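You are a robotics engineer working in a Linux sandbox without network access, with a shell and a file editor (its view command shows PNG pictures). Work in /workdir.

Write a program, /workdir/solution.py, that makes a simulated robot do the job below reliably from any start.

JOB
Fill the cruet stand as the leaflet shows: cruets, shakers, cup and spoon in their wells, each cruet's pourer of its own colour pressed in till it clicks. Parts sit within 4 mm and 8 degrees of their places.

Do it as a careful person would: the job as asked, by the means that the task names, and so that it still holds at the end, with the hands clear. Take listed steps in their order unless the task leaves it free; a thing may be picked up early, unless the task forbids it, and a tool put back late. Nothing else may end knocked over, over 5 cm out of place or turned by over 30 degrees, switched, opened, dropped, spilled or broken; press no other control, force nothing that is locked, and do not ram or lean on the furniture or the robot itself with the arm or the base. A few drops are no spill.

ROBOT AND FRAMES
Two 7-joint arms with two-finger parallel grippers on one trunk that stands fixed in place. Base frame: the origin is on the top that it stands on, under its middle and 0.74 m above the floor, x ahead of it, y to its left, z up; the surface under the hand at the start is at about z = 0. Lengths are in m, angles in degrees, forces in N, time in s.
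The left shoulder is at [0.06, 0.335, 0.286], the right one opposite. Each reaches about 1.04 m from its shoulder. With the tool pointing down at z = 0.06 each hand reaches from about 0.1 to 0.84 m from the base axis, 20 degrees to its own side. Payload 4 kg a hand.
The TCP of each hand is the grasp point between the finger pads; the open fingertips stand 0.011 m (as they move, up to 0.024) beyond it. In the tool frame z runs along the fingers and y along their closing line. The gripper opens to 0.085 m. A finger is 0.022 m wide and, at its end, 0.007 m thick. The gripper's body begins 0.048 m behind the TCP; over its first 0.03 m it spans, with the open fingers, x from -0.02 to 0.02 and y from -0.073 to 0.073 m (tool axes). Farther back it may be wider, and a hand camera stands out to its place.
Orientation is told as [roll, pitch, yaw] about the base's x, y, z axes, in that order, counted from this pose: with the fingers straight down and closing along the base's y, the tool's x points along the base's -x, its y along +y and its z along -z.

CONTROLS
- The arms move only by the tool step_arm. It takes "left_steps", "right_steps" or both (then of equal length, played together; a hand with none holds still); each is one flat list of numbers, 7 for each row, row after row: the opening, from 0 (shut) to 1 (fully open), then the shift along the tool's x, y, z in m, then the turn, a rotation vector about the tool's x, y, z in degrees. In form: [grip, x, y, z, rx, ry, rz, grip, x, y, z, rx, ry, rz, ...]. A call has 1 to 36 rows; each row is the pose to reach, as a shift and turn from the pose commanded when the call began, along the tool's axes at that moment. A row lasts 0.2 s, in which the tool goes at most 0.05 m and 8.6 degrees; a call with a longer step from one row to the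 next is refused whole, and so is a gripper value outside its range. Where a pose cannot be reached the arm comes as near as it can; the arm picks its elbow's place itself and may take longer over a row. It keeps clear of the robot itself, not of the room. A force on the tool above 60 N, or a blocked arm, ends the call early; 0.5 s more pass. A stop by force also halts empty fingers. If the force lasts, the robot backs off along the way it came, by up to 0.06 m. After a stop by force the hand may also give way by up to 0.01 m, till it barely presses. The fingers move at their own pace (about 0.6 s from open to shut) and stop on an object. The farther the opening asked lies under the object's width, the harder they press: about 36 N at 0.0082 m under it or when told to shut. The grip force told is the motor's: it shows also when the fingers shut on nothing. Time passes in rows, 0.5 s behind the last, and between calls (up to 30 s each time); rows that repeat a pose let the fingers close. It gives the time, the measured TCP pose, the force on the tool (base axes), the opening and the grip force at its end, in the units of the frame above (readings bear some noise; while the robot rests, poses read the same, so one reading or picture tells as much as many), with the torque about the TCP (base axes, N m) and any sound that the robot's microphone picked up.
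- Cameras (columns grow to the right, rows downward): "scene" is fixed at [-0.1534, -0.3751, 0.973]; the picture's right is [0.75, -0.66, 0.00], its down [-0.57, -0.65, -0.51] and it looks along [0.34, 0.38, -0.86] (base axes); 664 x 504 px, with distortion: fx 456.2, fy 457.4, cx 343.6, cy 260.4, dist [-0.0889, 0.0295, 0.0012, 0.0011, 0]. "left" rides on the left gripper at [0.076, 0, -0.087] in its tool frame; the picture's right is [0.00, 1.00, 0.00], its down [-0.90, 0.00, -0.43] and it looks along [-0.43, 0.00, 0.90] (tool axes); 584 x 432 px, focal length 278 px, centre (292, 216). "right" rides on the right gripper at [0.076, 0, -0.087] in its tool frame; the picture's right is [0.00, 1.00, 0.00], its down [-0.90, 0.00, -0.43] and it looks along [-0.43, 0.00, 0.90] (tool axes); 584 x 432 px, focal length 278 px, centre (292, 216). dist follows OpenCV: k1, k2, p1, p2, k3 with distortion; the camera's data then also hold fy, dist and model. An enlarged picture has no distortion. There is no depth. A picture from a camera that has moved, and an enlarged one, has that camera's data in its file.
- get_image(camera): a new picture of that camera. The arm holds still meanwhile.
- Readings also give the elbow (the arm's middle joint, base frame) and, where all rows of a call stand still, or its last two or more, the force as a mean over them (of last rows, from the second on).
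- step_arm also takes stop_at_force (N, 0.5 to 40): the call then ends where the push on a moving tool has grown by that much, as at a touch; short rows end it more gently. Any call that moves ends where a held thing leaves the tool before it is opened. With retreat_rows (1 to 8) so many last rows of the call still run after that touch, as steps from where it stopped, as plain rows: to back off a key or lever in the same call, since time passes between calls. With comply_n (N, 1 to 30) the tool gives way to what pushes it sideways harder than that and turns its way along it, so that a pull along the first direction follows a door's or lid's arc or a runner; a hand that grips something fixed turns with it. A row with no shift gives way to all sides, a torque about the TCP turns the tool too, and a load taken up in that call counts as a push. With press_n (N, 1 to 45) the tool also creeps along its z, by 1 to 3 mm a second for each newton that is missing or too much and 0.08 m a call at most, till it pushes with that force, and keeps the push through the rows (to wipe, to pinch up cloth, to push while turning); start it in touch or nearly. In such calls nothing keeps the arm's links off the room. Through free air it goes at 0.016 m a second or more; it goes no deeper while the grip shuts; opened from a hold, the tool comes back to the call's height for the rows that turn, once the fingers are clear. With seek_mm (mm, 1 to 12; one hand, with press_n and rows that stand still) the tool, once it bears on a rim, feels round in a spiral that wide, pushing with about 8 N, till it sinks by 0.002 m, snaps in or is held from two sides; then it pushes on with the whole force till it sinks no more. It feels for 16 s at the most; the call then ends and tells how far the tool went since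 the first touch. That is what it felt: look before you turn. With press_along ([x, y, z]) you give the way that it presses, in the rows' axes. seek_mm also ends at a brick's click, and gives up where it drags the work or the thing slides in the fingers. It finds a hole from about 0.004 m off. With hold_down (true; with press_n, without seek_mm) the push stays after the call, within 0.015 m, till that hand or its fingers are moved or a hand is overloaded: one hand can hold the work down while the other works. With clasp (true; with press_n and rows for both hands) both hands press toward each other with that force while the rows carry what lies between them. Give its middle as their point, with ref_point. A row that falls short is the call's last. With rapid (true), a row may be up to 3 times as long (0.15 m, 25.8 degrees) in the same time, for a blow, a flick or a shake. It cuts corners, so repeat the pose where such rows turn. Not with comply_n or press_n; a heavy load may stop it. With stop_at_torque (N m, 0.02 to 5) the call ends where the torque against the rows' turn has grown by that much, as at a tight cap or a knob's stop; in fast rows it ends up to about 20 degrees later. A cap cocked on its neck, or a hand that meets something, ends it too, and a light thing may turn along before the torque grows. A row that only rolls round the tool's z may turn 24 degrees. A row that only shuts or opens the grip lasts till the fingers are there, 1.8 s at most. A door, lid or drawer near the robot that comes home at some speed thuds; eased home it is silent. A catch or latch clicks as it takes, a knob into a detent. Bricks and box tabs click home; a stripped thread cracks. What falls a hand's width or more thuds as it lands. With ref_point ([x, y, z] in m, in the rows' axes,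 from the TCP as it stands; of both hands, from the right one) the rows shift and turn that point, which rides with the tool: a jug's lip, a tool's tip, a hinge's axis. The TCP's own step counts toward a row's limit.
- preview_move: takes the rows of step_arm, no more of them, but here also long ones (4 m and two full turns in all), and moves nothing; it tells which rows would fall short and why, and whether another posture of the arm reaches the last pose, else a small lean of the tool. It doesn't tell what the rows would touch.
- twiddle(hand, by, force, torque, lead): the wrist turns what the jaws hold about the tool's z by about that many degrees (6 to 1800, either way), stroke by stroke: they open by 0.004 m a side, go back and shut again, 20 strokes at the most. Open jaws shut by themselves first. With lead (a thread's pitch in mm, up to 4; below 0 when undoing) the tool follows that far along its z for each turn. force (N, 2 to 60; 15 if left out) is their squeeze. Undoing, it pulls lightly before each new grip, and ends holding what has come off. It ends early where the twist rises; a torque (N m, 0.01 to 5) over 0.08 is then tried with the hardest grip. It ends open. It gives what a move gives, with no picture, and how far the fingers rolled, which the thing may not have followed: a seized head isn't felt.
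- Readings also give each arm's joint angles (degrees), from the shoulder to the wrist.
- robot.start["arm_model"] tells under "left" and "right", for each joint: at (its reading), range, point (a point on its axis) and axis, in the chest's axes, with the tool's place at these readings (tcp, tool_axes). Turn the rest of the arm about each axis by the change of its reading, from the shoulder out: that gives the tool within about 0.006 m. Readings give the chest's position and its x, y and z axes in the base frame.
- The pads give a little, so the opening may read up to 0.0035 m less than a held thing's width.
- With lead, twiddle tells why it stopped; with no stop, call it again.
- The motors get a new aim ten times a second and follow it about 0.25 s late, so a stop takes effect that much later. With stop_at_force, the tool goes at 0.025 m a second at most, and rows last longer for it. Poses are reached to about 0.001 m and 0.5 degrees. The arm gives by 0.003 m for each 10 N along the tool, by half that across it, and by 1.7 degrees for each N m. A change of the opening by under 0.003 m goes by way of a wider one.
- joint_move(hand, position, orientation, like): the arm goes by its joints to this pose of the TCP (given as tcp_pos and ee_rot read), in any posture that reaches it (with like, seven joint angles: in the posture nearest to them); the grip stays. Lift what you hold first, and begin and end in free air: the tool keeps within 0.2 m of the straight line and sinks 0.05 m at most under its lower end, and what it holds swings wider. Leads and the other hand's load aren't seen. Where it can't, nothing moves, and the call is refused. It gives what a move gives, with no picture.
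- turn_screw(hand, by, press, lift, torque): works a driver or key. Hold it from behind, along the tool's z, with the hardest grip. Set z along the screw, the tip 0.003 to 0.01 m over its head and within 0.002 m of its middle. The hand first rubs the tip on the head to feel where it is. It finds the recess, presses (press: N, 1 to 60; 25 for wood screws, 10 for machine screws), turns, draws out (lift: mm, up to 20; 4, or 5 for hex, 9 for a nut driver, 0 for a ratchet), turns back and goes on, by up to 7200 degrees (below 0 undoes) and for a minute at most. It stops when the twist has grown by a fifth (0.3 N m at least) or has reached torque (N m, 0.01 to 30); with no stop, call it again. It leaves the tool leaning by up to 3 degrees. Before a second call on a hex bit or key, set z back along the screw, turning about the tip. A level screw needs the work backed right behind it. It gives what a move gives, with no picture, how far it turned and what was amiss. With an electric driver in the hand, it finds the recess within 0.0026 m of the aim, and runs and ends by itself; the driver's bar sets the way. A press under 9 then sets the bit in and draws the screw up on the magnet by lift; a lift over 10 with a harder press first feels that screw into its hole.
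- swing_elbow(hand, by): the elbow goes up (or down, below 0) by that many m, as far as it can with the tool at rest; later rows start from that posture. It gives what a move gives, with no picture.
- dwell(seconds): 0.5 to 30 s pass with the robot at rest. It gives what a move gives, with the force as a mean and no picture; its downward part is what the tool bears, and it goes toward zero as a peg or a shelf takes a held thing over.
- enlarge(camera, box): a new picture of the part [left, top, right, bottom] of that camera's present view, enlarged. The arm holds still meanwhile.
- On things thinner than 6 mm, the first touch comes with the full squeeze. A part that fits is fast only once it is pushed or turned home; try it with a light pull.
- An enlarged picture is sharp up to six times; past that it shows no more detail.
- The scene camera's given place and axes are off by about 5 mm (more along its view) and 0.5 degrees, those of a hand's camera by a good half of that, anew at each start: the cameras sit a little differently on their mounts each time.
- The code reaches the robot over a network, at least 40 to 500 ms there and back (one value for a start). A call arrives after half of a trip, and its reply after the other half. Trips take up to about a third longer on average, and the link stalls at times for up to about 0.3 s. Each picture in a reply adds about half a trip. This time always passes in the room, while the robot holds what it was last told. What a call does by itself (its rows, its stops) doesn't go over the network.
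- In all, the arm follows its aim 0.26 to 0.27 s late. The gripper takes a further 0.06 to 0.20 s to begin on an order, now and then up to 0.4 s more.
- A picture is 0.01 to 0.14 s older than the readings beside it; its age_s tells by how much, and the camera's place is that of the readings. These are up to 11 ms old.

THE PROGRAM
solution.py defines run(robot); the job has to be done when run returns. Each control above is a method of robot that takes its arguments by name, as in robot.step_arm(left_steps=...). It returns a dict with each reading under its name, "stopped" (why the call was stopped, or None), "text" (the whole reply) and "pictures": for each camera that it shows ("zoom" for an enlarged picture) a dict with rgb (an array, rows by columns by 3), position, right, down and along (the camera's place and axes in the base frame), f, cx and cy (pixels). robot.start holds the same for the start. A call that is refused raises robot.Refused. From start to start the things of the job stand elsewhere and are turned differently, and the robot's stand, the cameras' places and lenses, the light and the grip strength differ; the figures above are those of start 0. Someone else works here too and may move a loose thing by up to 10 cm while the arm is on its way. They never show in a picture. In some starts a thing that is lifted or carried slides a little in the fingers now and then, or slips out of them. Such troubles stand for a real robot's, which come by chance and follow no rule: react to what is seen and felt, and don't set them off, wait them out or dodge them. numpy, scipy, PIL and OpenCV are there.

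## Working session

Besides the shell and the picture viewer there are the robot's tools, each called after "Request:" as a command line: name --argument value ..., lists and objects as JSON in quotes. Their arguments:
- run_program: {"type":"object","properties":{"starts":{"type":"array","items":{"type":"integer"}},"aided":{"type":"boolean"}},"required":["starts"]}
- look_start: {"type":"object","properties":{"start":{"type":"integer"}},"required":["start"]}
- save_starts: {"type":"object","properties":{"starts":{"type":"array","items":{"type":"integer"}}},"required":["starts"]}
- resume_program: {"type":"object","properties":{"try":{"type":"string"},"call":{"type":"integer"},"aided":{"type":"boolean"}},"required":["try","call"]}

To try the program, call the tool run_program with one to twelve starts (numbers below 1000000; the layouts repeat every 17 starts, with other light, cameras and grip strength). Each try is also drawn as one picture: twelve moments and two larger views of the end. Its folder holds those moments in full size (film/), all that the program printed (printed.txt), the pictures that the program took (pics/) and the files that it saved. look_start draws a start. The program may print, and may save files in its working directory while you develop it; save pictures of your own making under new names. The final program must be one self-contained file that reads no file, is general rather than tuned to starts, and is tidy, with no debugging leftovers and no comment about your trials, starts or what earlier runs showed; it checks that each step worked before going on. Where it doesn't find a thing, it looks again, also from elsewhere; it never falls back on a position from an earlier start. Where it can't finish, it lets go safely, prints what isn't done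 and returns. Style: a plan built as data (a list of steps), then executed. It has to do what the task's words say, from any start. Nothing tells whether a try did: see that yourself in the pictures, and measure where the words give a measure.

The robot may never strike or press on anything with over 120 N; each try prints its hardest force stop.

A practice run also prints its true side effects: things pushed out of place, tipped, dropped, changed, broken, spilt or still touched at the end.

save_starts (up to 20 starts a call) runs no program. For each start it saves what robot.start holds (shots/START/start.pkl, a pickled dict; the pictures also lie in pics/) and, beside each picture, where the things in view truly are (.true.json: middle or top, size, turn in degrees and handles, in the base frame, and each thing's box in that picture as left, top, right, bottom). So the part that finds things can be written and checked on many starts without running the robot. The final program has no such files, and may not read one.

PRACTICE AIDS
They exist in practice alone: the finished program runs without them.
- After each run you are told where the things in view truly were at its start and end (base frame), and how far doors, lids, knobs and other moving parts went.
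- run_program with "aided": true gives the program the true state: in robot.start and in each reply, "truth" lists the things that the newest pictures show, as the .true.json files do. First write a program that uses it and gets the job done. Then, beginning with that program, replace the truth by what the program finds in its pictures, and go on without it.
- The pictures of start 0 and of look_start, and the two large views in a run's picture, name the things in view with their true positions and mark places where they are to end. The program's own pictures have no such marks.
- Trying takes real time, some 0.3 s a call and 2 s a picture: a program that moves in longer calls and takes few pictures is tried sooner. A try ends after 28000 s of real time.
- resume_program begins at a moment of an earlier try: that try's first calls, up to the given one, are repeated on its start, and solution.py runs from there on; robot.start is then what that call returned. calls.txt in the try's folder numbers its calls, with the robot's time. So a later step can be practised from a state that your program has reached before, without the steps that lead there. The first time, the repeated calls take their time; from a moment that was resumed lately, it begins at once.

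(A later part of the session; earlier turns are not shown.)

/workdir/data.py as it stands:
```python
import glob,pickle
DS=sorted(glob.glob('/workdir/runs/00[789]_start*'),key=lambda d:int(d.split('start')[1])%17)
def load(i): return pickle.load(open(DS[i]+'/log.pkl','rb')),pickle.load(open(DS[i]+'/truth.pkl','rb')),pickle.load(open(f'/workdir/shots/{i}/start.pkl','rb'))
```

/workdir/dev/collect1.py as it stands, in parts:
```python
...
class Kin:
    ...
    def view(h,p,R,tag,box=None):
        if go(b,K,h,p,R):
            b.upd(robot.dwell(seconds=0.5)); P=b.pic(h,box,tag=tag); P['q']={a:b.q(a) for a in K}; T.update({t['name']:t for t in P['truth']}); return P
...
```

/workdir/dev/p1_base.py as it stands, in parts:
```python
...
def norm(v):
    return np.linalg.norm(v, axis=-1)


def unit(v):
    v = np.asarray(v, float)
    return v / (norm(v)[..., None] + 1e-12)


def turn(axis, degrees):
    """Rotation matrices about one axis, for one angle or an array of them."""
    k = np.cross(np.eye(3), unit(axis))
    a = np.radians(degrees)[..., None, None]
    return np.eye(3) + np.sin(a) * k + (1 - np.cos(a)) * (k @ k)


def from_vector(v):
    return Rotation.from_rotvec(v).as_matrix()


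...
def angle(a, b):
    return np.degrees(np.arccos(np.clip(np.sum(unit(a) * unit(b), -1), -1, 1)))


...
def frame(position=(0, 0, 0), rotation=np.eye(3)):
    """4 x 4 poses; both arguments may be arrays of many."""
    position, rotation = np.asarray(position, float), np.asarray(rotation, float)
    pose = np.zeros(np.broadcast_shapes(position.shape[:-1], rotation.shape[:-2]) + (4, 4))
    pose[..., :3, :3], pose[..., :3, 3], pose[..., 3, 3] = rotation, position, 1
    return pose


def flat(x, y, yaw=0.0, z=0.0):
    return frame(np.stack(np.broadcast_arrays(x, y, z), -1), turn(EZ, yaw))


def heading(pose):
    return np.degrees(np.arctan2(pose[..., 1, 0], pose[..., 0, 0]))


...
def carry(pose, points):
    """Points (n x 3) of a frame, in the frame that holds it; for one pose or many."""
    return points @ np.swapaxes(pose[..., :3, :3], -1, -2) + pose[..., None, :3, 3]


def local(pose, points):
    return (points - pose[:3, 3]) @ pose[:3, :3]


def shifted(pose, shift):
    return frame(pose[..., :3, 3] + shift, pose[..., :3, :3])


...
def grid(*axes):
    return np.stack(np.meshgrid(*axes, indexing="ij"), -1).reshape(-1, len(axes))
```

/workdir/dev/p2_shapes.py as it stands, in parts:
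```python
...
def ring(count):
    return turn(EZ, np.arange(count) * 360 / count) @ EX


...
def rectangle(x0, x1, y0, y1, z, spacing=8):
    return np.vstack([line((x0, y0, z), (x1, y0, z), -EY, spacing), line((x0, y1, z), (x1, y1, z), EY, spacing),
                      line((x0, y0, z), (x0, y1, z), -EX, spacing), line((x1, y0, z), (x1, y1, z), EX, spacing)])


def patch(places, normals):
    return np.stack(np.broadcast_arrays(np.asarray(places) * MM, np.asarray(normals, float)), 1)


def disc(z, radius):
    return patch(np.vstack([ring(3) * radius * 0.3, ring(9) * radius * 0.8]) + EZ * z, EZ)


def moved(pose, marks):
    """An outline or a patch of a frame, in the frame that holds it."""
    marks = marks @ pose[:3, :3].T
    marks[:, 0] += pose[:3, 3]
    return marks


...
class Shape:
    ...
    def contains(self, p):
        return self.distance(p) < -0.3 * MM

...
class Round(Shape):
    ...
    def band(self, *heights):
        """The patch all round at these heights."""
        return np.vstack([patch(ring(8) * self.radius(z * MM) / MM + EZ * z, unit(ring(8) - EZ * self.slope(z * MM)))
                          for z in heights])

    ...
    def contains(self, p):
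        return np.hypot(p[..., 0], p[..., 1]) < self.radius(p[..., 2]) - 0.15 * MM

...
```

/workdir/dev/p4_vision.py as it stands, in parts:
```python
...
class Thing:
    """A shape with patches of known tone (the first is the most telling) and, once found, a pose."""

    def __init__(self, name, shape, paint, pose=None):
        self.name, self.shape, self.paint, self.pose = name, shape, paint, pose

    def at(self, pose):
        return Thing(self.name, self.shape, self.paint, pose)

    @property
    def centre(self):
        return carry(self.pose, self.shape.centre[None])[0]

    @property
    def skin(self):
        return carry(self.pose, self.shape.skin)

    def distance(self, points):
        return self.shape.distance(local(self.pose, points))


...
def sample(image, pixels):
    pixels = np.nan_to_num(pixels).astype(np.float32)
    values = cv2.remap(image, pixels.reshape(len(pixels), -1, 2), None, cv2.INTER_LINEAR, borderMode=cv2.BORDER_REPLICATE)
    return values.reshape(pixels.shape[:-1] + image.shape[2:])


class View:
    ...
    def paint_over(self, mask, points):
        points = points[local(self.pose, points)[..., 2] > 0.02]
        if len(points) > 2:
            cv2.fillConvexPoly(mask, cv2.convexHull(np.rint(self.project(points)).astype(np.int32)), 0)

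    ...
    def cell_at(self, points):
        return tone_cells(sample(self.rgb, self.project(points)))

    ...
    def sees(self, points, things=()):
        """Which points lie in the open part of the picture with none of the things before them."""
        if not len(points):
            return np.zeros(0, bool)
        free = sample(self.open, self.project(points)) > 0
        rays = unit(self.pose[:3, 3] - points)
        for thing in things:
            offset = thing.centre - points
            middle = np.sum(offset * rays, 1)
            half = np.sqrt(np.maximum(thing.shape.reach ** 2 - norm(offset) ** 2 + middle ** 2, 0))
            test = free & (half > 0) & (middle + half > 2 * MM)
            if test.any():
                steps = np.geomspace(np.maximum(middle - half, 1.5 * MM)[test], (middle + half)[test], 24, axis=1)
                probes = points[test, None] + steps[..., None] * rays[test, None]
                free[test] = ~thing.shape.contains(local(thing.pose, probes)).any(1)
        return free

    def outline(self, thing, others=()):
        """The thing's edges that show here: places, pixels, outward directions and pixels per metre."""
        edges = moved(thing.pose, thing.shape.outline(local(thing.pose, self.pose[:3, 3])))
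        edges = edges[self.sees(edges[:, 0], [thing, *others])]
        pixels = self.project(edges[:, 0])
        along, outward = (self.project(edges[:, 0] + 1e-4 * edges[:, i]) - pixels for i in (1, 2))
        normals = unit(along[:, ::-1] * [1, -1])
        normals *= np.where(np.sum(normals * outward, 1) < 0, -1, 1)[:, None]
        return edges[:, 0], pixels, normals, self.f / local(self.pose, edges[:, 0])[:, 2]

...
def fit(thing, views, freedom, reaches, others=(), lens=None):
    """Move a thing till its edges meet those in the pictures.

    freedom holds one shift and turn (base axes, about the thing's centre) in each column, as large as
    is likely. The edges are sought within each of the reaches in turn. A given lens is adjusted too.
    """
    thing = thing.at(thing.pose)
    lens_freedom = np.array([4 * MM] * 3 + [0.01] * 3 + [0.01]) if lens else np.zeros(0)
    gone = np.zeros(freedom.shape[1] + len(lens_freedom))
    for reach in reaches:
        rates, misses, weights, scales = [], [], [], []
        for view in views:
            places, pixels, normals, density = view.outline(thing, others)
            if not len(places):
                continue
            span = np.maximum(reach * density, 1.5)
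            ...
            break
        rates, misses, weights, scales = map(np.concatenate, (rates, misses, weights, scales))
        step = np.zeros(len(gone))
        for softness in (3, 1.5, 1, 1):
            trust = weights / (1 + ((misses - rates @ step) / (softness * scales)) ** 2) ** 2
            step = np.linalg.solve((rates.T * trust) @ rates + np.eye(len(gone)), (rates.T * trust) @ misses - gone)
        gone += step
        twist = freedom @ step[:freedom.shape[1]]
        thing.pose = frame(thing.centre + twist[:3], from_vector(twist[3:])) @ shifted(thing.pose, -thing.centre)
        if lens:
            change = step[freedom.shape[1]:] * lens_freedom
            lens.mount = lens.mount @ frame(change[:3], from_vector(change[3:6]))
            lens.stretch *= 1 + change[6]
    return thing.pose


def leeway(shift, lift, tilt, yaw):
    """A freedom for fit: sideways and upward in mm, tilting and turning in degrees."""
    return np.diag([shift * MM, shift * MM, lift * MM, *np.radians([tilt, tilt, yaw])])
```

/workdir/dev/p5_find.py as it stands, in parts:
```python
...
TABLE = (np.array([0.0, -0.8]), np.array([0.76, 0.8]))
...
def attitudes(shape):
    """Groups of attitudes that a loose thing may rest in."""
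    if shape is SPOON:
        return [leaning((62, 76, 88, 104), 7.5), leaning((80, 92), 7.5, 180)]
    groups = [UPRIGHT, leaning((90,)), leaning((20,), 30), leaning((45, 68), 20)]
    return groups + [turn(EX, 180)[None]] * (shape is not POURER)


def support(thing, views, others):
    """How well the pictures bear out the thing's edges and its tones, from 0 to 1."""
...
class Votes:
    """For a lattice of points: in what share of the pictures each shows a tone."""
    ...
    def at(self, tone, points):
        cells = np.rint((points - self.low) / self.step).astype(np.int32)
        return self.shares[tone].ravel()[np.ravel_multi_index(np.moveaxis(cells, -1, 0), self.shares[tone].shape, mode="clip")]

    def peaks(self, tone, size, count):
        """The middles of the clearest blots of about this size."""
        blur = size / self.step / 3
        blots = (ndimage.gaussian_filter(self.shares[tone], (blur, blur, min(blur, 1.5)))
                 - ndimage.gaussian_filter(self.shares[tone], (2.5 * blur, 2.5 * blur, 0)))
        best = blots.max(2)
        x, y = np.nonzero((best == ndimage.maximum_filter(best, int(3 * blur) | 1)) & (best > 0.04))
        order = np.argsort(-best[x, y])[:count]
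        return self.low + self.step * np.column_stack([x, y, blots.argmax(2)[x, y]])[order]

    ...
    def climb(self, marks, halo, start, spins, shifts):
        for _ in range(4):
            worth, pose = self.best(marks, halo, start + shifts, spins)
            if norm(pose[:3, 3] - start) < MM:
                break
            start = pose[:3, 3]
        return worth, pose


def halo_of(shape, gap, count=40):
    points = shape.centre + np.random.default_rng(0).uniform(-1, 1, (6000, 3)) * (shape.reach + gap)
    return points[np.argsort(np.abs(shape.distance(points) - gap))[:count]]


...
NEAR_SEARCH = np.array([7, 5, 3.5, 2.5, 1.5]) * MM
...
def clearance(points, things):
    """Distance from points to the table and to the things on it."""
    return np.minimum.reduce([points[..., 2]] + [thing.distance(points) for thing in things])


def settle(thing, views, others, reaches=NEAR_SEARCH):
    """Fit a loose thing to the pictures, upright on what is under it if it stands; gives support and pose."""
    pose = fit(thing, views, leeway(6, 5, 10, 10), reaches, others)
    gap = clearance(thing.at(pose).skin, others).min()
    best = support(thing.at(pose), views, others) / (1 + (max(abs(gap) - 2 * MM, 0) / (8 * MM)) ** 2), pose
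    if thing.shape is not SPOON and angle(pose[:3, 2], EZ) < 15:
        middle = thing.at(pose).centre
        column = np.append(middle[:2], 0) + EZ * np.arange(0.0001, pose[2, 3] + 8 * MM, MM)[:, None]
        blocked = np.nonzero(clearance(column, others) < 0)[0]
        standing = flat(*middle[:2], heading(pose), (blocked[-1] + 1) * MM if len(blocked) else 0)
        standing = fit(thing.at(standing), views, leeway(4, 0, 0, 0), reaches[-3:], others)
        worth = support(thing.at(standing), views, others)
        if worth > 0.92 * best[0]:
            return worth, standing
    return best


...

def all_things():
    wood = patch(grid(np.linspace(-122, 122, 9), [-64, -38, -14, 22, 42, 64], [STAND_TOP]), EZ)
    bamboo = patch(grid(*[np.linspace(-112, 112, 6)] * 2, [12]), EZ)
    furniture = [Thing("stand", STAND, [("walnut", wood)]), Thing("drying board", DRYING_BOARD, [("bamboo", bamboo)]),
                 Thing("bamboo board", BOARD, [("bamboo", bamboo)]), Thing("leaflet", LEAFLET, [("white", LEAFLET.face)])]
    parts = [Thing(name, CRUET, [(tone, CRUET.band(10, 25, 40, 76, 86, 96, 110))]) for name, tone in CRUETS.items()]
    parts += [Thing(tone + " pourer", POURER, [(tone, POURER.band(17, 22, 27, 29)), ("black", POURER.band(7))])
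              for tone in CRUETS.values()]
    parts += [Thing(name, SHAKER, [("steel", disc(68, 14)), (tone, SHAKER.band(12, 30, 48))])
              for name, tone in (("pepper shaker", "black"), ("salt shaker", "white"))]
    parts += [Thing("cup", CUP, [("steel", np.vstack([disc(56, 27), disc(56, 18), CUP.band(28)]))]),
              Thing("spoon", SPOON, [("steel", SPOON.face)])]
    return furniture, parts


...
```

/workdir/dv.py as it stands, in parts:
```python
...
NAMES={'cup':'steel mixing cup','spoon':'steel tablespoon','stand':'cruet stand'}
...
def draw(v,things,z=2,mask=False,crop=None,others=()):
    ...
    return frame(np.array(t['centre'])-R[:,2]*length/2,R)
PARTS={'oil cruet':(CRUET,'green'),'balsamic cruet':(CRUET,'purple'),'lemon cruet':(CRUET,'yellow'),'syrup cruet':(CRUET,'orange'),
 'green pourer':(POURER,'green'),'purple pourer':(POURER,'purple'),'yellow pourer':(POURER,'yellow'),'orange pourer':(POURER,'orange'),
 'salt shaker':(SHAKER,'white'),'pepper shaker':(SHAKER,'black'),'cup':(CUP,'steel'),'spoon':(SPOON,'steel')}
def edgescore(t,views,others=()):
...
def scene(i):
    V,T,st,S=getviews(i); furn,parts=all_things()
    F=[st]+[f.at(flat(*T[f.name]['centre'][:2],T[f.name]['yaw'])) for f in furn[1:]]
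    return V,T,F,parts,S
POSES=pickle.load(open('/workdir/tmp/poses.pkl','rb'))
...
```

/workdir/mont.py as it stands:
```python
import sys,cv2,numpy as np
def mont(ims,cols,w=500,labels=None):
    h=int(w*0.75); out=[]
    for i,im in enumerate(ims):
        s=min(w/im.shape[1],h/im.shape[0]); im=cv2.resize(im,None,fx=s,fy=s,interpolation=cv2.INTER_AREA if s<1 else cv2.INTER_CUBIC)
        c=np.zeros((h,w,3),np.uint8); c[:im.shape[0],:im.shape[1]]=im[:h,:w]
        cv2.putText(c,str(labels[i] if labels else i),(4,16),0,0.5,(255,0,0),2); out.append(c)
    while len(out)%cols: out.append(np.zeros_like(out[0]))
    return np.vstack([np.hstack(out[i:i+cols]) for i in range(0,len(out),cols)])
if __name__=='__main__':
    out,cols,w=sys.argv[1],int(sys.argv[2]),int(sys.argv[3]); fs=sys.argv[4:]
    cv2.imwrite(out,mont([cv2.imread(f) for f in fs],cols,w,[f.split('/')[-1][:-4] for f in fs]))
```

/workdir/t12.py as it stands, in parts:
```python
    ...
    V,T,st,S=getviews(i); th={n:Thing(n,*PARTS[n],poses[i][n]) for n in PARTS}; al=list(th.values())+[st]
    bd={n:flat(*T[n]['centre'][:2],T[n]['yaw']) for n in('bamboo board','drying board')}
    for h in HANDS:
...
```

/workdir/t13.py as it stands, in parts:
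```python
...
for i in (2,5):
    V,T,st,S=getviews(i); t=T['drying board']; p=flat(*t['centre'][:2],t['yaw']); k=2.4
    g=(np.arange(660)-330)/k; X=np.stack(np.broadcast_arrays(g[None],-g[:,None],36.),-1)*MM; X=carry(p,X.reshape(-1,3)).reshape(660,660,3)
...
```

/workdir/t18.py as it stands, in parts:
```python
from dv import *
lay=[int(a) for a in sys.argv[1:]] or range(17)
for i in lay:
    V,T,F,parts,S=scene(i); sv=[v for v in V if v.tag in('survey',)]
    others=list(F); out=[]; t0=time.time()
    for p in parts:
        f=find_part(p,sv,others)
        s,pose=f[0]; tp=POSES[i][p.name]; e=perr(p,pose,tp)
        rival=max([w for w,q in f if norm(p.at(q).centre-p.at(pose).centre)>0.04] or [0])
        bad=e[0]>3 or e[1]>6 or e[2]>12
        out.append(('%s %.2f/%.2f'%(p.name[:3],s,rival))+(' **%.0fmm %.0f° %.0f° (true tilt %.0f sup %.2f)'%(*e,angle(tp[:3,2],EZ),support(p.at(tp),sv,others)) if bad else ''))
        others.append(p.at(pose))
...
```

```bash
cd /workdir && python - <<'EOF'
s=open('dev/p5_find.py').read()
a=s.index("def settle("); b=s.index("def all_things")
s=s[:a]+'''def ground(place, things):
    """The height of the furniture's top at this place."""
    column = np.append(place[:2], 0) + EZ * np.arange(0.5, 40)[:, None] * MM
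    return np.sum(clearance(column, [thing for thing in things if isinstance(thing.shape, Blocks)]) < 0) * MM


def unrest(thing, others):
    """How far the thing is sunk into others, or could still drop or tip."""
    skin = thing.skin
    gaps = clearance(skin, [o for o in others if norm(o.centre - thing.centre) < o.shape.reach + thing.shape.reach + 0.02])
    behind = np.maximum(ring(8) @ (thing.centre - skin).T, 0)
    return max(-gaps.min(), (gaps + 0.3 * behind).min(1).max())


def merit(thing, views, others):
    return support(thing, views, others) / (1 + (max(unrest(thing, others) - 2.5 * MM, 0) / (10 * MM)) ** 2)


def settle(thing, views, others, reaches=NEAR_SEARCH):
    """Fit a loose thing to the pictures, upright on what is under it if it stands; gives merit and pose."""
    free = thing.at(fit(thing, views, leeway(6, 5, 10, 10), reaches, others))
    best = merit(free, views, others), free.pose
    if thing.shape is not SPOON and angle(free.pose[:3, 2], EZ) < 25:
        standing = thing.at(flat(*free.centre[:2], heading(free.pose), ground(free.centre, others)))
        standing.pose = fit(standing, views, leeway(6, 0, 0, 0), reaches, others)
        worth = merit(standing, views, others)
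        if worth > 0.92 * best[0]:
            return worth, standing.pose
    return best


def turned_in_place(thing, spin):
    return frame(thing.centre, spin) @ shifted(thing.pose, -thing.centre)


def polish(thing, views, others, kicks=6):
    """Settle a thing from its pose, the other way round, and after random kicks; gives the best merit and pose."""
    random = np.random.default_rng(len(views))
    worth, pose = settle(thing, views, others)
    for kick in range(kicks):
        thing = thing.at(pose)
        if kick == 0 and thing.shape is SPOON:
            start = pose @ frame(SPOON.seat[:3, 3], turn(EZ, 180)) @ frame(-SPOON.seat[:3, 3])
        elif kick == 0:
            start = turned_in_place(thing, turn(np.cross(pose[:3, 2], EZ) + 1e-3 * EX, 180))
        else:
            start = shifted(turned_in_place(thing, from_vector(random.normal(0, 0.004 / thing.shape.reach + 0.05, 3))),
                            random.normal(0, [2 * MM, 2 * MM, 5 * MM]))
        worth, pose = max((worth, pose), settle(thing.at(start), views, others), key=lambda entry: entry[0])
    return worth, pose


def find_part(part, views, others, region=TABLE):
    """The likeliest pose of a loose part, and its merit."""
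    covered = [thing for thing in others if not isinstance(thing.shape, Blocks)]
    tones = list(dict.fromkeys(tone for tone, _ in part.paint))
    votes = Votes(views, tones, region, np.arange(2, 126, 4) * MM, 4 * MM, covered)
    depth = 1 * MM if part.shape is SPOON else 0.4 * part.shape.r.max()
    marks = [(tone, marks[:, 0] - depth * marks[:, 1]) for tone, marks in part.paint]
    anchor = SPOON.seat[:3, 3] if part.shape is SPOON else marks[0][1].mean(0)
    marks = [(tone, points - anchor) for tone, points in marks]
    halo = halo_of(part.shape, 9 * MM) - anchor
    shifts = np.vstack([[0, 0, 0], np.eye(3), -np.eye(3), 3 * unit(grid(*[(-1, 1)] * 3))]) * 4 * MM
    guesses = []
    for peak in votes.peaks(tones[0], 0.03, 12):
        for spins in attitudes(part.shape):
            worth, pose = votes.climb(marks, halo, peak, spins, shifts)
            guesses.append((worth, pose @ frame(-anchor)))
    guesses.sort(key=lambda guess: -guess[0])
    found = []
    for worth, pose in guesses[:16]:
        if worth > 0.4 * guesses[0][0]:
            found.append(settle(part.at(pose), showing(views, part.at(pose)), others))
    if not found:
        return 0.0, None
    part = part.at(max(found, key=lambda entry: entry[0])[1])
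    return polish(part, showing(views, part), others)


def showing(views, thing):
    return [view for view in views if view.sees(thing.skin).mean() > 0.3]


'''+s[b:]
s=s.replace('''        for _ in range(4):
            worth, pose = self.best''','''        for _ in range(8):
            worth, pose = self.best''')
s=s.replace('''        order = np.argsort(-best[x, y])[:count]
''','''        order = np.argsort(-best[x, y])[:min(count, np.sum(best[x, y] > 0.25 * best.max()))]
''')
open('dev/p5_find.py','w').write(s)
s=open('t18.py').read()
s=s.replace("f=find_part(p,sv,others)\n        s,pose=f[0];","s,pose=find_part(p,sv,others);").replace("        rival=max([w for w,q in f if norm(p.at(q).centre-p.at(pose).centre)>0.04] or [0])\n","").replace("'%s %.2f/%.2f'%(p.name[:3],s,rival)","'%s %.2f'%(p.name[:3],s)").replace("support(p.at(tp),sv,others)","merit(p.at(tp),sv,others)")
open('t18.py','w').write(s)
EOF
cat > par.sh <<'EOF'
#!/bin/bash
export OMP_NUM_THREADS=1 OPENBLAS_NUM_THREADS=1
python $1 0 1 2 3 4 5 6 7 > tmp/o1.txt 2>&1 &
python $1 8 9 10 11 12 13 14 15 16 > tmp/o2.txt 2>&1
wait; cat tmp/o1.txt tmp/o2.txt
EOF
chmod +x par.sh; ./par.sh t18.py
```

```text
0 34s oil 0.47 | bal 0.48 | lem 0.47 | syr 0.54 | gre 0.40 | pur 0.43 | yel 0.36 | ora 0.45 | pep 0.57 | sal 0.43 | cup 0.42 | spo 0.41 **15mm 1° 177° (true tilt 92 sup 0.41)
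1 37s oil 0.52 | bal 0.43 | lem 0.42 | syr 0.51 | gre 0.48 | pur 0.45 | yel 0.45 | ora 0.47 | pep 0.54 | sal 0.51 | cup 0.55 | spo 0.41
2 45s oil 0.48 | bal 0.46 | lem 0.39 | syr 0.53 | gre 0.37 | pur 0.44 | yel 0.37 | ora 0.40 | pep 0.46 | sal 0.44 | cup 0.47 | spo 0.38 **15mm 1° 178° (true tilt 88 sup 0.38)
3 37s oil 0.46 | bal 0.47 | lem 0.48 | syr 0.57 | gre 0.44 | pur 0.45 | yel 0.42 | ora 0.51 | pep 0.50 | sal 0.45 | cup 0.17 **1mm 84° 0° (true tilt 84 sup 0.29) | spo 0.58
4 34s oil 0.40 | bal 0.14 **38mm 12° 0° (true tilt 90 sup 0.36) | lem 0.49 | syr 0.53 | gre 0.40 | pur 0.46 | yel 0.38 | ora 0.47 | pep 0.56 | sal 0.48 | cup 0.44 | spo 0.47
5 27s oil 0.54 | bal 0.46 | lem 0.48 | syr 0.56 | gre 0.43 | pur 0.39 | yel 0.47 | ora 0.47 | pep 0.30 **11mm 3° 0° (true tilt 90 sup 0.33) | sal 0.41 | cup 0.43 | spo 0.48
6 32s oil 0.37 | bal 0.44 | lem 0.39 | syr 0.51 | gre 0.44 | pur 0.33 | yel 0.36 | ora 0.41 | pep 0.55 | sal 0.46 | cup 0.46 | spo 0.32
7 27s oil 0.54 | bal 0.12 **51mm 90° 0° (true tilt 90 sup 0.44) | lem 0.44 | syr 0.55 | gre 0.43 | pur 0.48 | yel 0.46 | ora 0.40 | pep 0.49 | sal 0.44 **2mm 178° 0° (true tilt 51 sup 0.44) | cup 0.35 | spo 0.49 **12mm 2° 178° (true tilt 82 sup 0.49)
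8 38s oil 0.49 | bal 0.42 | lem 0.45 | syr 0.54 | gre 0.44 | pur 0.48 | yel 0.39 | ora 0.43 | pep 0.52 | sal 0.45 | cup 0.43 | spo 0.48
9 26s oil 0.37 | bal 0.47 | lem 0.50 | syr 0.54 | gre 0.46 | pur 0.37 | yel 0.42 | ora 0.43 | pep 0.42 | sal 0.43 | cup 0.47 | spo 0.57
10 35s oil 0.46 | bal 0.44 | lem 0.44 | syr 0.51 | gre 0.43 | pur 0.50 | yel 0.44 | ora 0.45 | pep 0.32 **11mm 21° 0° (true tilt 0 sup 0.47) | sal 0.48 | cup 0.38 | spo 0.56
11 35s oil 0.50 | bal 0.46 | lem 0.47 | syr 0.53 | gre 0.45 | pur 0.56 | yel 0.47 | ora 0.45 | pep 0.59 | sal 0.48 | cup 0.47 | spo 0.51
12 31s oil 0.47 | bal 0.42 | lem 0.51 | syr 0.55 | gre 0.42 | pur 0.56 | yel 0.43 | ora 0.50 | pep 0.54 | sal 0.48 | cup 0.43 | spo 0.48
13 32s oil 0.49 | bal 0.49 | lem 0.11 **51mm 91° 0° (true tilt 90 sup 0.49) | syr 0.55 | gre 0.40 | pur 0.48 | yel 0.44 | ora 0.46 | pep 0.52 | sal 0.47 | cup 0.45 | spo 0.35
14 32s oil 0.52 | bal 0.56 | lem 0.20 **51mm 90° 0° (true tilt 90 sup 0.50) | syr 0.54 | gre 0.46 | pur 0.50 | yel 0.50 | ora 0.54 | pep 0.52 | sal 0.49 | cup 0.40 | spo 0.57 **15mm 1° 177° (true tilt 89 sup 0.57)
15 25s oil 0.38 | bal 0.46 | lem 0.39 | syr 0.53 | gre 0.40 | pur 0.44 | yel 0.44 | ora 0.40 | pep 0.52 | sal 0.44 | cup 0.49 | spo 0.54
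16 24s oil 0.51 | bal 0.52 | lem 0.31 **14mm 5° 0° (true tilt 90 sup 0.48) | syr 0.55 | gre 0.46 | pur 0.47 | yel 0.48 | ora 0.47 | pep 0.42 **10mm 4° 0° (true tilt 91 sup 0.49) | sal 0.52 | cup 0.45 | spo 0.46
```

```bash
cd /workdir && python - <<'EOF'
s=open('dev/p4_vision.py').read()
a=s.index("    def __init__(self, name, shape, paint, pose=None):"); b=s.index("    def distance(self, points):")
s=s[:a]+'''    def __init__(self, name, shape, paint, pose=None):
        self.name, self.shape, self.paint, self.pose = name, shape, paint, pose
        if pose is not None:
            self.centre, self.skin = carry(pose, shape.centre[None])[0], carry(pose, shape.skin)
            self.top = self.skin[:, 2].max()

    def at(self, pose):
        return Thing(self.name, self.shape, self.paint, pose)

    def spun(self, spin, shift=0):
        """The thing turned about its centre, and shifted."""
        return self.at(frame(self.centre + shift, spin) @ shifted(self.pose, -self.centre))

'''+s[b:]
a=s.index("        for thing in things:\n            offset"); b=s.index("    def outline(self, thing")
s=s[:a]+'''        if things:
            offsets = np.array([thing.centre for thing in things])[:, None] - points
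            reaches, tops = np.transpose([(thing.shape.reach, thing.top) for thing in things])[..., None]
            middles = np.sum(offsets * rays, -1)
            halves = np.sqrt(np.maximum(reaches ** 2 - np.sum(offsets ** 2, -1) + middles ** 2, 0))
            tests = (halves > 0) & (middles + halves > 2 * MM) & ((points[:, 2] < tops) | (rays[:, 2] < 0))
            for thing, middle, half, test in zip(things, middles, halves, tests):
                if (test := test & free).any():
                    near, far = np.maximum(middle - half, 1.5 * MM)[test, None], (middle + half)[test, None]
                    probes = points[test, None] + (near * (far / near) ** np.linspace(0, 1, 24))[..., None] * rays[test, None]
                    free[test] = ~thing.shape.contains(local(thing.pose, probes)).any(1)
        return free

'''+s[b:]
s=s.replace("    thing = thing.at(thing.pose)\n","")
s=s.replace("        thing.pose = frame(thing.centre + twist[:3], from_vector(twist[3:])) @ shifted(thing.pose, -thing.centre)\n","        thing = thing.spun(from_vector(twist[3:]), twist[:3])\n")
s=s.replace("    return thing.pose\n","    return thing\n")
s=s.replace('''    """Move a thing till its edges meet those in the pictures.''','''    """The thing moved till its edges meet those in the pictures.''')
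open('dev/p4_vision.py','w').write(s)
EOF
cat > dev/p5_find.py <<'EOF'


# ---------------------------------------------------------------- finding things

TABLE = np.array([[0.0, -0.8], [0.76, 0.8]])
WIDE_SEARCH = np.array([16, 12, 8, 6, 4, 3]) * MM
NEAR_SEARCH = np.array([7, 5, 3.5, 2.5, 1.5]) * MM
FINE_SEARCH = np.array([2.5, 1.5, 1, 1]) * MM


def by_worth(entries):
    return max(entries, key=lambda entry: entry[0])


def support(thing, views, others):
    """How well the pictures bear out the thing's edges and its tones, from 0 to 1."""
    edges, tones = np.zeros(2), np.zeros(2)
    for view in views:
        _, pixels, normals, density = view.outline(thing, others)
        if len(pixels) < 5:
            continue
        middles = pixels[:, None] + normals[:, None] * (np.maximum(0.6 * MM * density, 0.8)[:, None] * [-1, 0, 1])[..., None]
        across, along = (norm(sample(view.features, middles + way[:, None]) - sample(view.features, middles - way[:, None]))
                         for way in (normals, normals[:, ::-1] * [1, -1]))
        edges += density.mean() * np.array([np.clip((across - along) / (across + 8), 0, 1).max(1).sum(), len(pixels)])
        for tone, marks in thing.paint:
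            places, outward = moved(thing.pose, marks).transpose(1, 0, 2)
            facing = np.maximum(np.sum(outward * unit(view.pose[:3, 3] - places), 1), 0) ** 2
            facing *= density.mean() * view.sees(places + 0.5 * MM * outward, [thing, *others])
            tones += [facing @ view.lens.palette[tone][view.cell_at(places)], facing.sum()]
    return edges[0] / (edges[1] + 5000) * (0.2 + 0.8 * tones[0] / (tones[1] + 300))


class Votes:
    """For a lattice of points: in what share of the pictures each shows a tone."""

    def __init__(self, views, tones, region, heights, step, covered=()):
        self.low, self.step = np.append(region[0], heights[0]), step
        size = tuple(int(n) for n in (region[1] - region[0]) / step + 1)
        totals = np.zeros((len(heights), size[1], size[0], len(tones) + 1), np.float32)
        for view in views:
            free = view.open.copy()
            for thing in covered:
                view.paint_over(free, thing.skin)
            layers = np.dstack([view.tone(tone) * free for tone in tones] + [free]).astype(np.float32)
            layers = cv2.GaussianBlur(layers, (0, 0), 0.3 * step * view.f / max(view.pose[2, 3], 0.15))
            camera = np.array([[view.f, 0, view.middle[0]], [0, view.f, view.middle[1]], [0, 0, 1]]) @ view.pose[:3, :3].T
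            for total, z in zip(totals, heights):
                plane = camera @ np.column_stack([EX * step, EY * step, np.append(region[0], z) - view.pose[:3, 3]])
                total += cv2.warpPerspective(layers, plane, size, flags=cv2.INTER_LINEAR | cv2.WARP_INVERSE_MAP)
        self.shares = {tone: (totals[..., i] / (totals[..., -1] + 0.4)).T.copy() for i, tone in enumerate(tones)}

    def at(self, tone, points):
        cells = np.rint((points - self.low) / self.step).astype(np.int32)
        return self.shares[tone].ravel()[np.ravel_multi_index(np.moveaxis(cells, -1, 0), self.shares[tone].shape, mode="clip")]

    def peaks(self, tone, count):
        """The places of the clearest small blots."""
        shares = self.shares[tone]
        blots = (ndimage.gaussian_filter(shares, (2.5, 2.5, 1.5)) - ndimage.gaussian_filter(shares, (7, 7, 0))).max(2)
        x, y = np.nonzero((blots == ndimage.maximum_filter(blots, 7)) & (blots > max(0.04, 0.25 * blots.max())))
        return self.low[:2] + self.step * np.column_stack([x, y])[np.argsort(-blots[x, y])[:count]]

    def best(self, marks, halo, poses):
        """Of these poses, the one that puts the marks on their tones and the halo off the first, with its worth."""
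        poses = poses.reshape(-1, 4, 4)
        worth = sum(self.at(tone, carry(poses, points)).sum(1) for tone, points in marks)
        worth = worth / sum(len(points) for _, points in marks) - self.at(marks[0][0], carry(poses, halo)).mean(1)
        return worth.max(), poses[worth.argmax()]


def find_furniture(thing, views, others):
    """A large thing that stands flat on the table at its likeliest place, after its support."""
    tone, places = thing.paint[0][0], thing.paint[0][1][:, 0]
    low, high = places.min(0) / MM - 28, places.max(0) / MM + 28
    halo = rectangle(low[0], high[0], low[1], high[1], low[2] + 28, 30)[:, 0]
    faces_robot = thing.shape is LEAFLET
    if faces_robot:
        halo = halo[halo[:, 1] < places[:, 1].min()]
    votes = Votes(views, [tone], TABLE, np.arange(places[:, 2].min(), places[:, 2].max() + 8 * MM, 8 * MM), 8 * MM, others)
    spots = grid(np.arange(0.13, 0.7, 0.02), np.arange(-0.5, 0.5, 0.02),
                 np.arange(-120, -59, 10) if faces_robot else np.arange(0, 180, 15))
    nudges = flat(*grid(*[np.arange(-5, 6) * 4 * MM] * 2, np.arange(-12, 13, 2)).T)
    found = []
    for _ in range(2):
        pose = votes.best([(tone, places)], halo, flat(*spots.T))[1]
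        spots = spots[norm(spots[:, :2] - pose[:2, 3]) > 0.2]
        pose = votes.best([(tone, places)], halo, pose @ nudges)[1]
        for yaw in [0] if faces_robot else [0, 90, 180, 270]:
            guess = fit(thing.at(pose @ flat(0, 0, yaw)), views, leeway(15, 0, 0, 5), WIDE_SEARCH, others)
            found.append((support(guess, views, others), guess))
    return by_worth(found)


def clearance(points, things):
    """Distance from points to the table and to the things on it."""
    return np.minimum.reduce([points[..., 2]] + [thing.distance(points) for thing in things])


def ground(places, things):
    """The height of the table's or the furniture's top at these places."""
    furniture = [thing for thing in things if isinstance(thing.shape, Blocks)]
    column = (places * [1, 1, 0])[..., None, :] + EZ * np.arange(1, STAND_TOP, 2)[:, None] * MM
    return np.sum(clearance(column, furniture) < 0, -1) * 2 * MM


def unrest(thing, others):
    """How far the thing is sunk into others, or could still drop or tip."""
    gaps = clearance(thing.skin, [o for o in others if norm(o.centre - thing.centre) < o.shape.reach + 0.1])
    behind = np.maximum(ring(8) @ (thing.centre - thing.skin).T, 0)
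    return max(-gaps.min(), (gaps + 0.3 * behind).min(1).max())


def merit(thing, views, others):
    odds = 0.9 if thing.shape is SPOON and thing.pose[2, 1] > 0.5 else 1
    return odds * support(thing, views, others) / (1 + (max(unrest(thing, others) - 2.5 * MM, 0) / (10 * MM)) ** 2)


def showing(views, thing, count=5):
    """The nearest of the views that show the thing."""
    views = [view for view in views if view.sees(thing.skin).mean() > 0.5]
    return sorted(views, key=lambda view: norm(view.pose[:3, 3] - thing.centre) / view.f)[:count]


def settle(thing, views, others, reaches=NEAR_SEARCH):
    """A loose thing fitted to the pictures, upright on what is under it if it stands, after its merit."""
    free = fit(thing, views, leeway(6, 5, 10, 10), reaches, others)
    best = merit(free, views, others), free
    if thing.shape is not SPOON and angle(free.pose[:3, 2], EZ) < 25:
        standing = thing.at(flat(*free.centre[:2], heading(free.pose), ground(free.centre, others)))
        standing = fit(standing, views, leeway(6, 0, 0, 0), reaches, others)
        if (worth := merit(standing, views, others)) > 0.92 * best[0]:
            return worth, standing
    return best


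def polish(thing, views, others, kicks=4):
    """The best of settling a thing from its pose, the other way round, and after random kicks."""
    random = np.random.default_rng(0)
    best = settle(thing, views, others)
    for kick in range(kicks + 1):
        thing, axis = best[1], best[1].pose[:3, 2]
        if kick == 0 and thing.shape is SPOON:
            thing = thing.at(thing.pose @ frame(0 * EX, turn(EZ, 180)))
        elif kick == 0:
            thing = thing.spun(turn(np.cross(axis, EZ) + 1e-3 * EX, 180))
        else:
            thing = thing.spun(from_vector(random.normal(0, 0.004 / thing.shape.reach + 0.03, 3)),
                               random.normal(0, 2 * MM, 3) + axis * 7 * MM * (-1) ** kick)
        best = by_worth([best, settle(thing, views, others)])
    return best


def leaning(tilts, step=15, roll=0):
    """Attitudes whose z leans by these angles, to every side; at no roll their -y looks upward."""
    return np.vstack([turn(EZ, np.arange(0, 360, step)) @ turn(EX, -tilt) @ turn(EZ, roll) for tilt in tilts])


def attitudes(shape):
    """Groups of attitudes that a loose thing may rest in."""
    if shape is SPOON:
        return [leaning((64, 73, 82), 7.5), leaning((91, 102), 7.5), leaning((80, 92), 7.5, 180)]
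    groups = [np.eye(3)[None], leaning((83, 90, 97)), leaning((20,), 30), leaning((45, 65), 20)]
    return groups + [turn(EX, 180)[None]] * (shape is not POURER)


def find_part(part, views, others, region=TABLE):
    """A loose part at its likeliest place, after its merit."""
    shape, tones = part.shape, [tone for tone, _ in part.paint]
    votes = Votes(views, tones, region, np.arange(2, 126, 4) * MM, 4 * MM,
                  [thing for thing in others if not isinstance(thing.shape, Blocks)])
    marks = [(tone, patches[:, 0] - 0.08 * shape.reach * patches[:, 1] * (shape is not SPOON)) for tone, patches in part.paint]
    anchor = SPOON.seat[:3, 3] if shape is SPOON else marks[0][1].mean(0)
    halo = shape.centre + np.random.default_rng(0).uniform(-1, 1, (6000, 3)) * (shape.reach + 9 * MM)
    halo = halo[np.argsort(np.abs(shape.distance(halo) - 9 * MM))[:40]]
    guesses = []
    for peak in votes.peaks(tones[0], 12):
        corner = np.append(peak - 0.16, 0)
        relief = ground(corner + grid(*[np.arange(54) * 6 * MM] * 2, [0]), others).reshape(54, 54)

        def resting(spot, step, spins):
            poses = frame(np.append(spot, 0) + grid(*[np.arange(-2, 3) * step] * 2, [0])[:, None], spins) @ frame(-anchor)
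            skin = carry(poses, shape.skin[::2])
            x, y = np.moveaxis(np.clip(np.rint((skin - corner)[..., :2] / (6 * MM)).astype(int), 0, 53), -1, 0)
            return shifted(poses, EZ * (relief[x, y] - skin[..., 2]).max(-1)[..., None])

        for spins in attitudes(shape):
            worth, pose = votes.best(marks, halo, resting(peak, shape.reach / 5, spins))
            guesses.append(votes.best(marks, halo, resting(carry(pose, anchor[None])[0, :2], 3.5 * MM, spins)))
    guesses.sort(key=lambda guess: -guess[0])
    guesses = [part.at(pose) for worth, pose in guesses[:14] if worth > 0.4 * guesses[0][0]]
    if not guesses:
        return 0.0, part
    part = by_worth(settle(guess, showing(views, guess), others) for guess in guesses)[1]
    return polish(part, showing(views, part), others)


CRUETS = {"oil cruet": "green", "balsamic cruet": "purple", "lemon cruet": "yellow", "syrup cruet": "orange"}


def all_things():
    wood = patch(grid(np.linspace(-122, 122, 9), [-64, -38, -14, 22, 42, 64], [STAND_TOP]), EZ)
    bamboo = patch(grid(*[np.linspace(-112, 112, 6)] * 2, [12]), EZ)
    furniture = [Thing("stand", STAND, [("walnut", wood)]), Thing("drying board", DRYING_BOARD, [("bamboo", bamboo)]),
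                 Thing("bamboo board", BOARD, [("bamboo", bamboo)]), Thing("leaflet", LEAFLET, [("white", LEAFLET.face)])]
    parts = [Thing(name, CRUET, [(tone, CRUET.band(10, 25, 40, 76, 86, 96, 110))]) for name, tone in CRUETS.items()]
    parts += [Thing(tone + " pourer", POURER, [(tone, POURER.band(17, 22, 27, 29)), ("black", POURER.band(7))])
              for tone in CRUETS.values()]
    parts += [Thing(name, SHAKER, [("steel", disc(68, 14)), (tone, SHAKER.band(12, 30, 48))])
              for name, tone in (("pepper shaker", "black"), ("salt shaker", "white"))]
    parts += [Thing("cup", CUP, [("steel", np.vstack([disc(56, 27), disc(56, 18), CUP.band(28)]))]),
              Thing("spoon", SPOON, [("steel", SPOON.face)])]
    return furniture, parts
EOF
sed -i 's/s,pose=find_part(p,sv,others);/s,g=find_part(p,sv,others); pose=g.pose;/; s/merit(p.at(tp),sv,others)/merit(p.at(tp),showing(sv,p.at(tp)),others)/' t18.py; ./par.sh t18.py
```

```text
0 25s oil 0.47 | bal 0.48 | lem 0.46 | syr 0.53 | gre 0.41 | pur 0.43 | yel 0.35 | ora 0.44 | pep 0.57 | sal 0.45 | cup 0.44 | spo 0.43
1 19s oil 0.52 | bal 0.42 | lem 0.42 | syr 0.52 | gre 0.48 | pur 0.45 | yel 0.43 | ora 0.48 | pep 0.53 | sal 0.54 | cup 0.57 | spo 0.41
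2 20s oil 0.48 | bal 0.45 | lem 0.38 | syr 0.48 | gre 0.38 | pur 0.45 | yel 0.35 | ora 0.41 | pep 0.48 | sal 0.44 | cup 0.47 | spo 0.38
3 19s oil 0.48 | bal 0.42 | lem 0.49 | syr 0.56 | gre 0.45 | pur 0.45 | yel 0.41 | ora 0.52 | pep 0.49 | sal 0.45 | cup 0.18 **10mm 95° 0° (true tilt 84 sup 0.29) | spo 0.59
4 17s oil 0.38 | bal 0.38 | lem 0.50 | syr 0.53 | gre 0.18 **18mm 170° 0° (true tilt 93 sup 0.38) | pur 0.47 | yel 0.37 | ora 0.47 | pep 0.56 | sal 0.42 **3mm 177° 0° (true tilt 91 sup 0.48) | cup 0.45 | spo 0.47
5 23s oil 0.53 | bal 0.45 | lem 0.48 | syr 0.56 | gre 0.43 | pur 0.38 | yel 0.47 | ora 0.47 | pep 0.41 **350mm 90° 0° (true tilt 90 sup 0.33) | sal 0.26 **613mm 90° 0° (true tilt 1 sup 0.45) | cup 0.44 | spo 0.48
6 29s oil 0.41 | bal 0.46 | lem 0.39 | syr 0.51 | gre 0.44 | pur 0.34 | yel 0.36 | ora 0.41 | pep 0.53 | sal 0.45 | cup 0.47 | spo 0.25 **1086mm 93° 158° (true tilt 76 sup 0.32)
7 22s oil 0.54 | bal 0.47 | lem 0.43 | syr 0.54 | gre 0.41 | pur 0.47 | yel 0.44 | ora 0.40 | pep 0.52 | sal 0.46 **7mm 176° 0° (true tilt 51 sup 0.43) | cup 0.35 | spo 0.49
8 22s oil 0.46 | bal 0.40 | lem 0.45 | syr 0.53 | gre 0.44 | pur 0.48 | yel 0.39 | ora 0.43 | pep 0.50 | sal 0.45 | cup 0.43 | spo 0.48
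9 20s oil 0.43 | bal 0.47 | lem 0.50 | syr 0.49 | gre 0.46 | pur 0.20 **18mm 94° 0° (true tilt 94 sup 0.38) | yel 0.42 | ora 0.42 | pep 0.36 **11mm 180° 0° (true tilt 90 sup 0.44) | sal 0.44 | cup 0.47 | spo 0.55
10 23s oil 0.48 | bal 0.42 | lem 0.43 | syr 0.51 | gre 0.43 | pur 0.51 | yel 0.44 | ora 0.45 | pep 0.46 | sal 0.48 | cup 0.38 | spo 0.55
11 19s oil 0.48 | bal 0.45 | lem 0.47 | syr 0.51 | gre 0.45 | pur 0.57 | yel 0.47 | ora 0.45 | pep 0.55 | sal 0.48 | cup 0.47 | spo 0.51
12 19s oil 0.47 | bal 0.44 | lem 0.50 | syr 0.54 | gre 0.42 | pur 0.57 | yel 0.43 | ora 0.50 | pep 0.53 | sal 0.48 | cup 0.43 | spo 0.48
13 24s oil 0.50 | bal 0.49 | lem 0.50 | syr 0.55 | gre 0.40 | pur 0.48 | yel 0.43 | ora 0.46 | pep 0.52 | sal 0.47 | cup 0.46 | spo 0.35
14 21s oil 0.51 | bal 0.56 | lem 0.50 | syr 0.52 | gre 0.45 | pur 0.49 | yel 0.50 | ora 0.56 | pep 0.52 | sal 0.49 | cup 0.40 | spo 0.57
15 18s oil 0.38 | bal 0.46 | lem 0.40 | syr 0.54 | gre 0.37 | pur 0.44 | yel 0.44 | ora 0.39 | pep 0.52 | sal 0.44 | cup 0.50 | spo 0.55
16 18s oil 0.50 | bal 0.53 | lem 0.49 | syr 0.54 | gre 0.46 | pur 0.46 | yel 0.48 | ora 0.48 | pep 0.40 **3mm 179° 0° (true tilt 91 sup 0.49) | sal 0.52 | cup 0.45 | spo 0.46
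```

```bash
cd /workdir && cat > t19.py <<'EOF'
from dv import *
ims=[];lab=[]
for i,names in ((4,['salt shaker','green pourer']),(5,['pepper shaker','salt shaker']),(7,['salt shaker','pepper shaker','cup']),(9,['pepper shaker','purple pourer']),(16,['pepper shaker']),(3,['cup']),(6,['spoon'])):
    V,T,F,parts,S=scene(i); P={p.name:p for p in parts}
    for n in names:
        t=P[n].at(POSES[i][n]); vs=[v for v in V if v.tag==NAMES.get(n,n)]+showing([v for v in V if v.tag=='survey'],t)[:1]
        for v in vs[:2]: ims.append(draw(v,[],3,crop=t)); lab.append(f'{i} {n}')
cv2.imwrite('tmp/a.png',mont(ims,6,310,lab))
EOF
python t19.py
```

```text
(no output)
```

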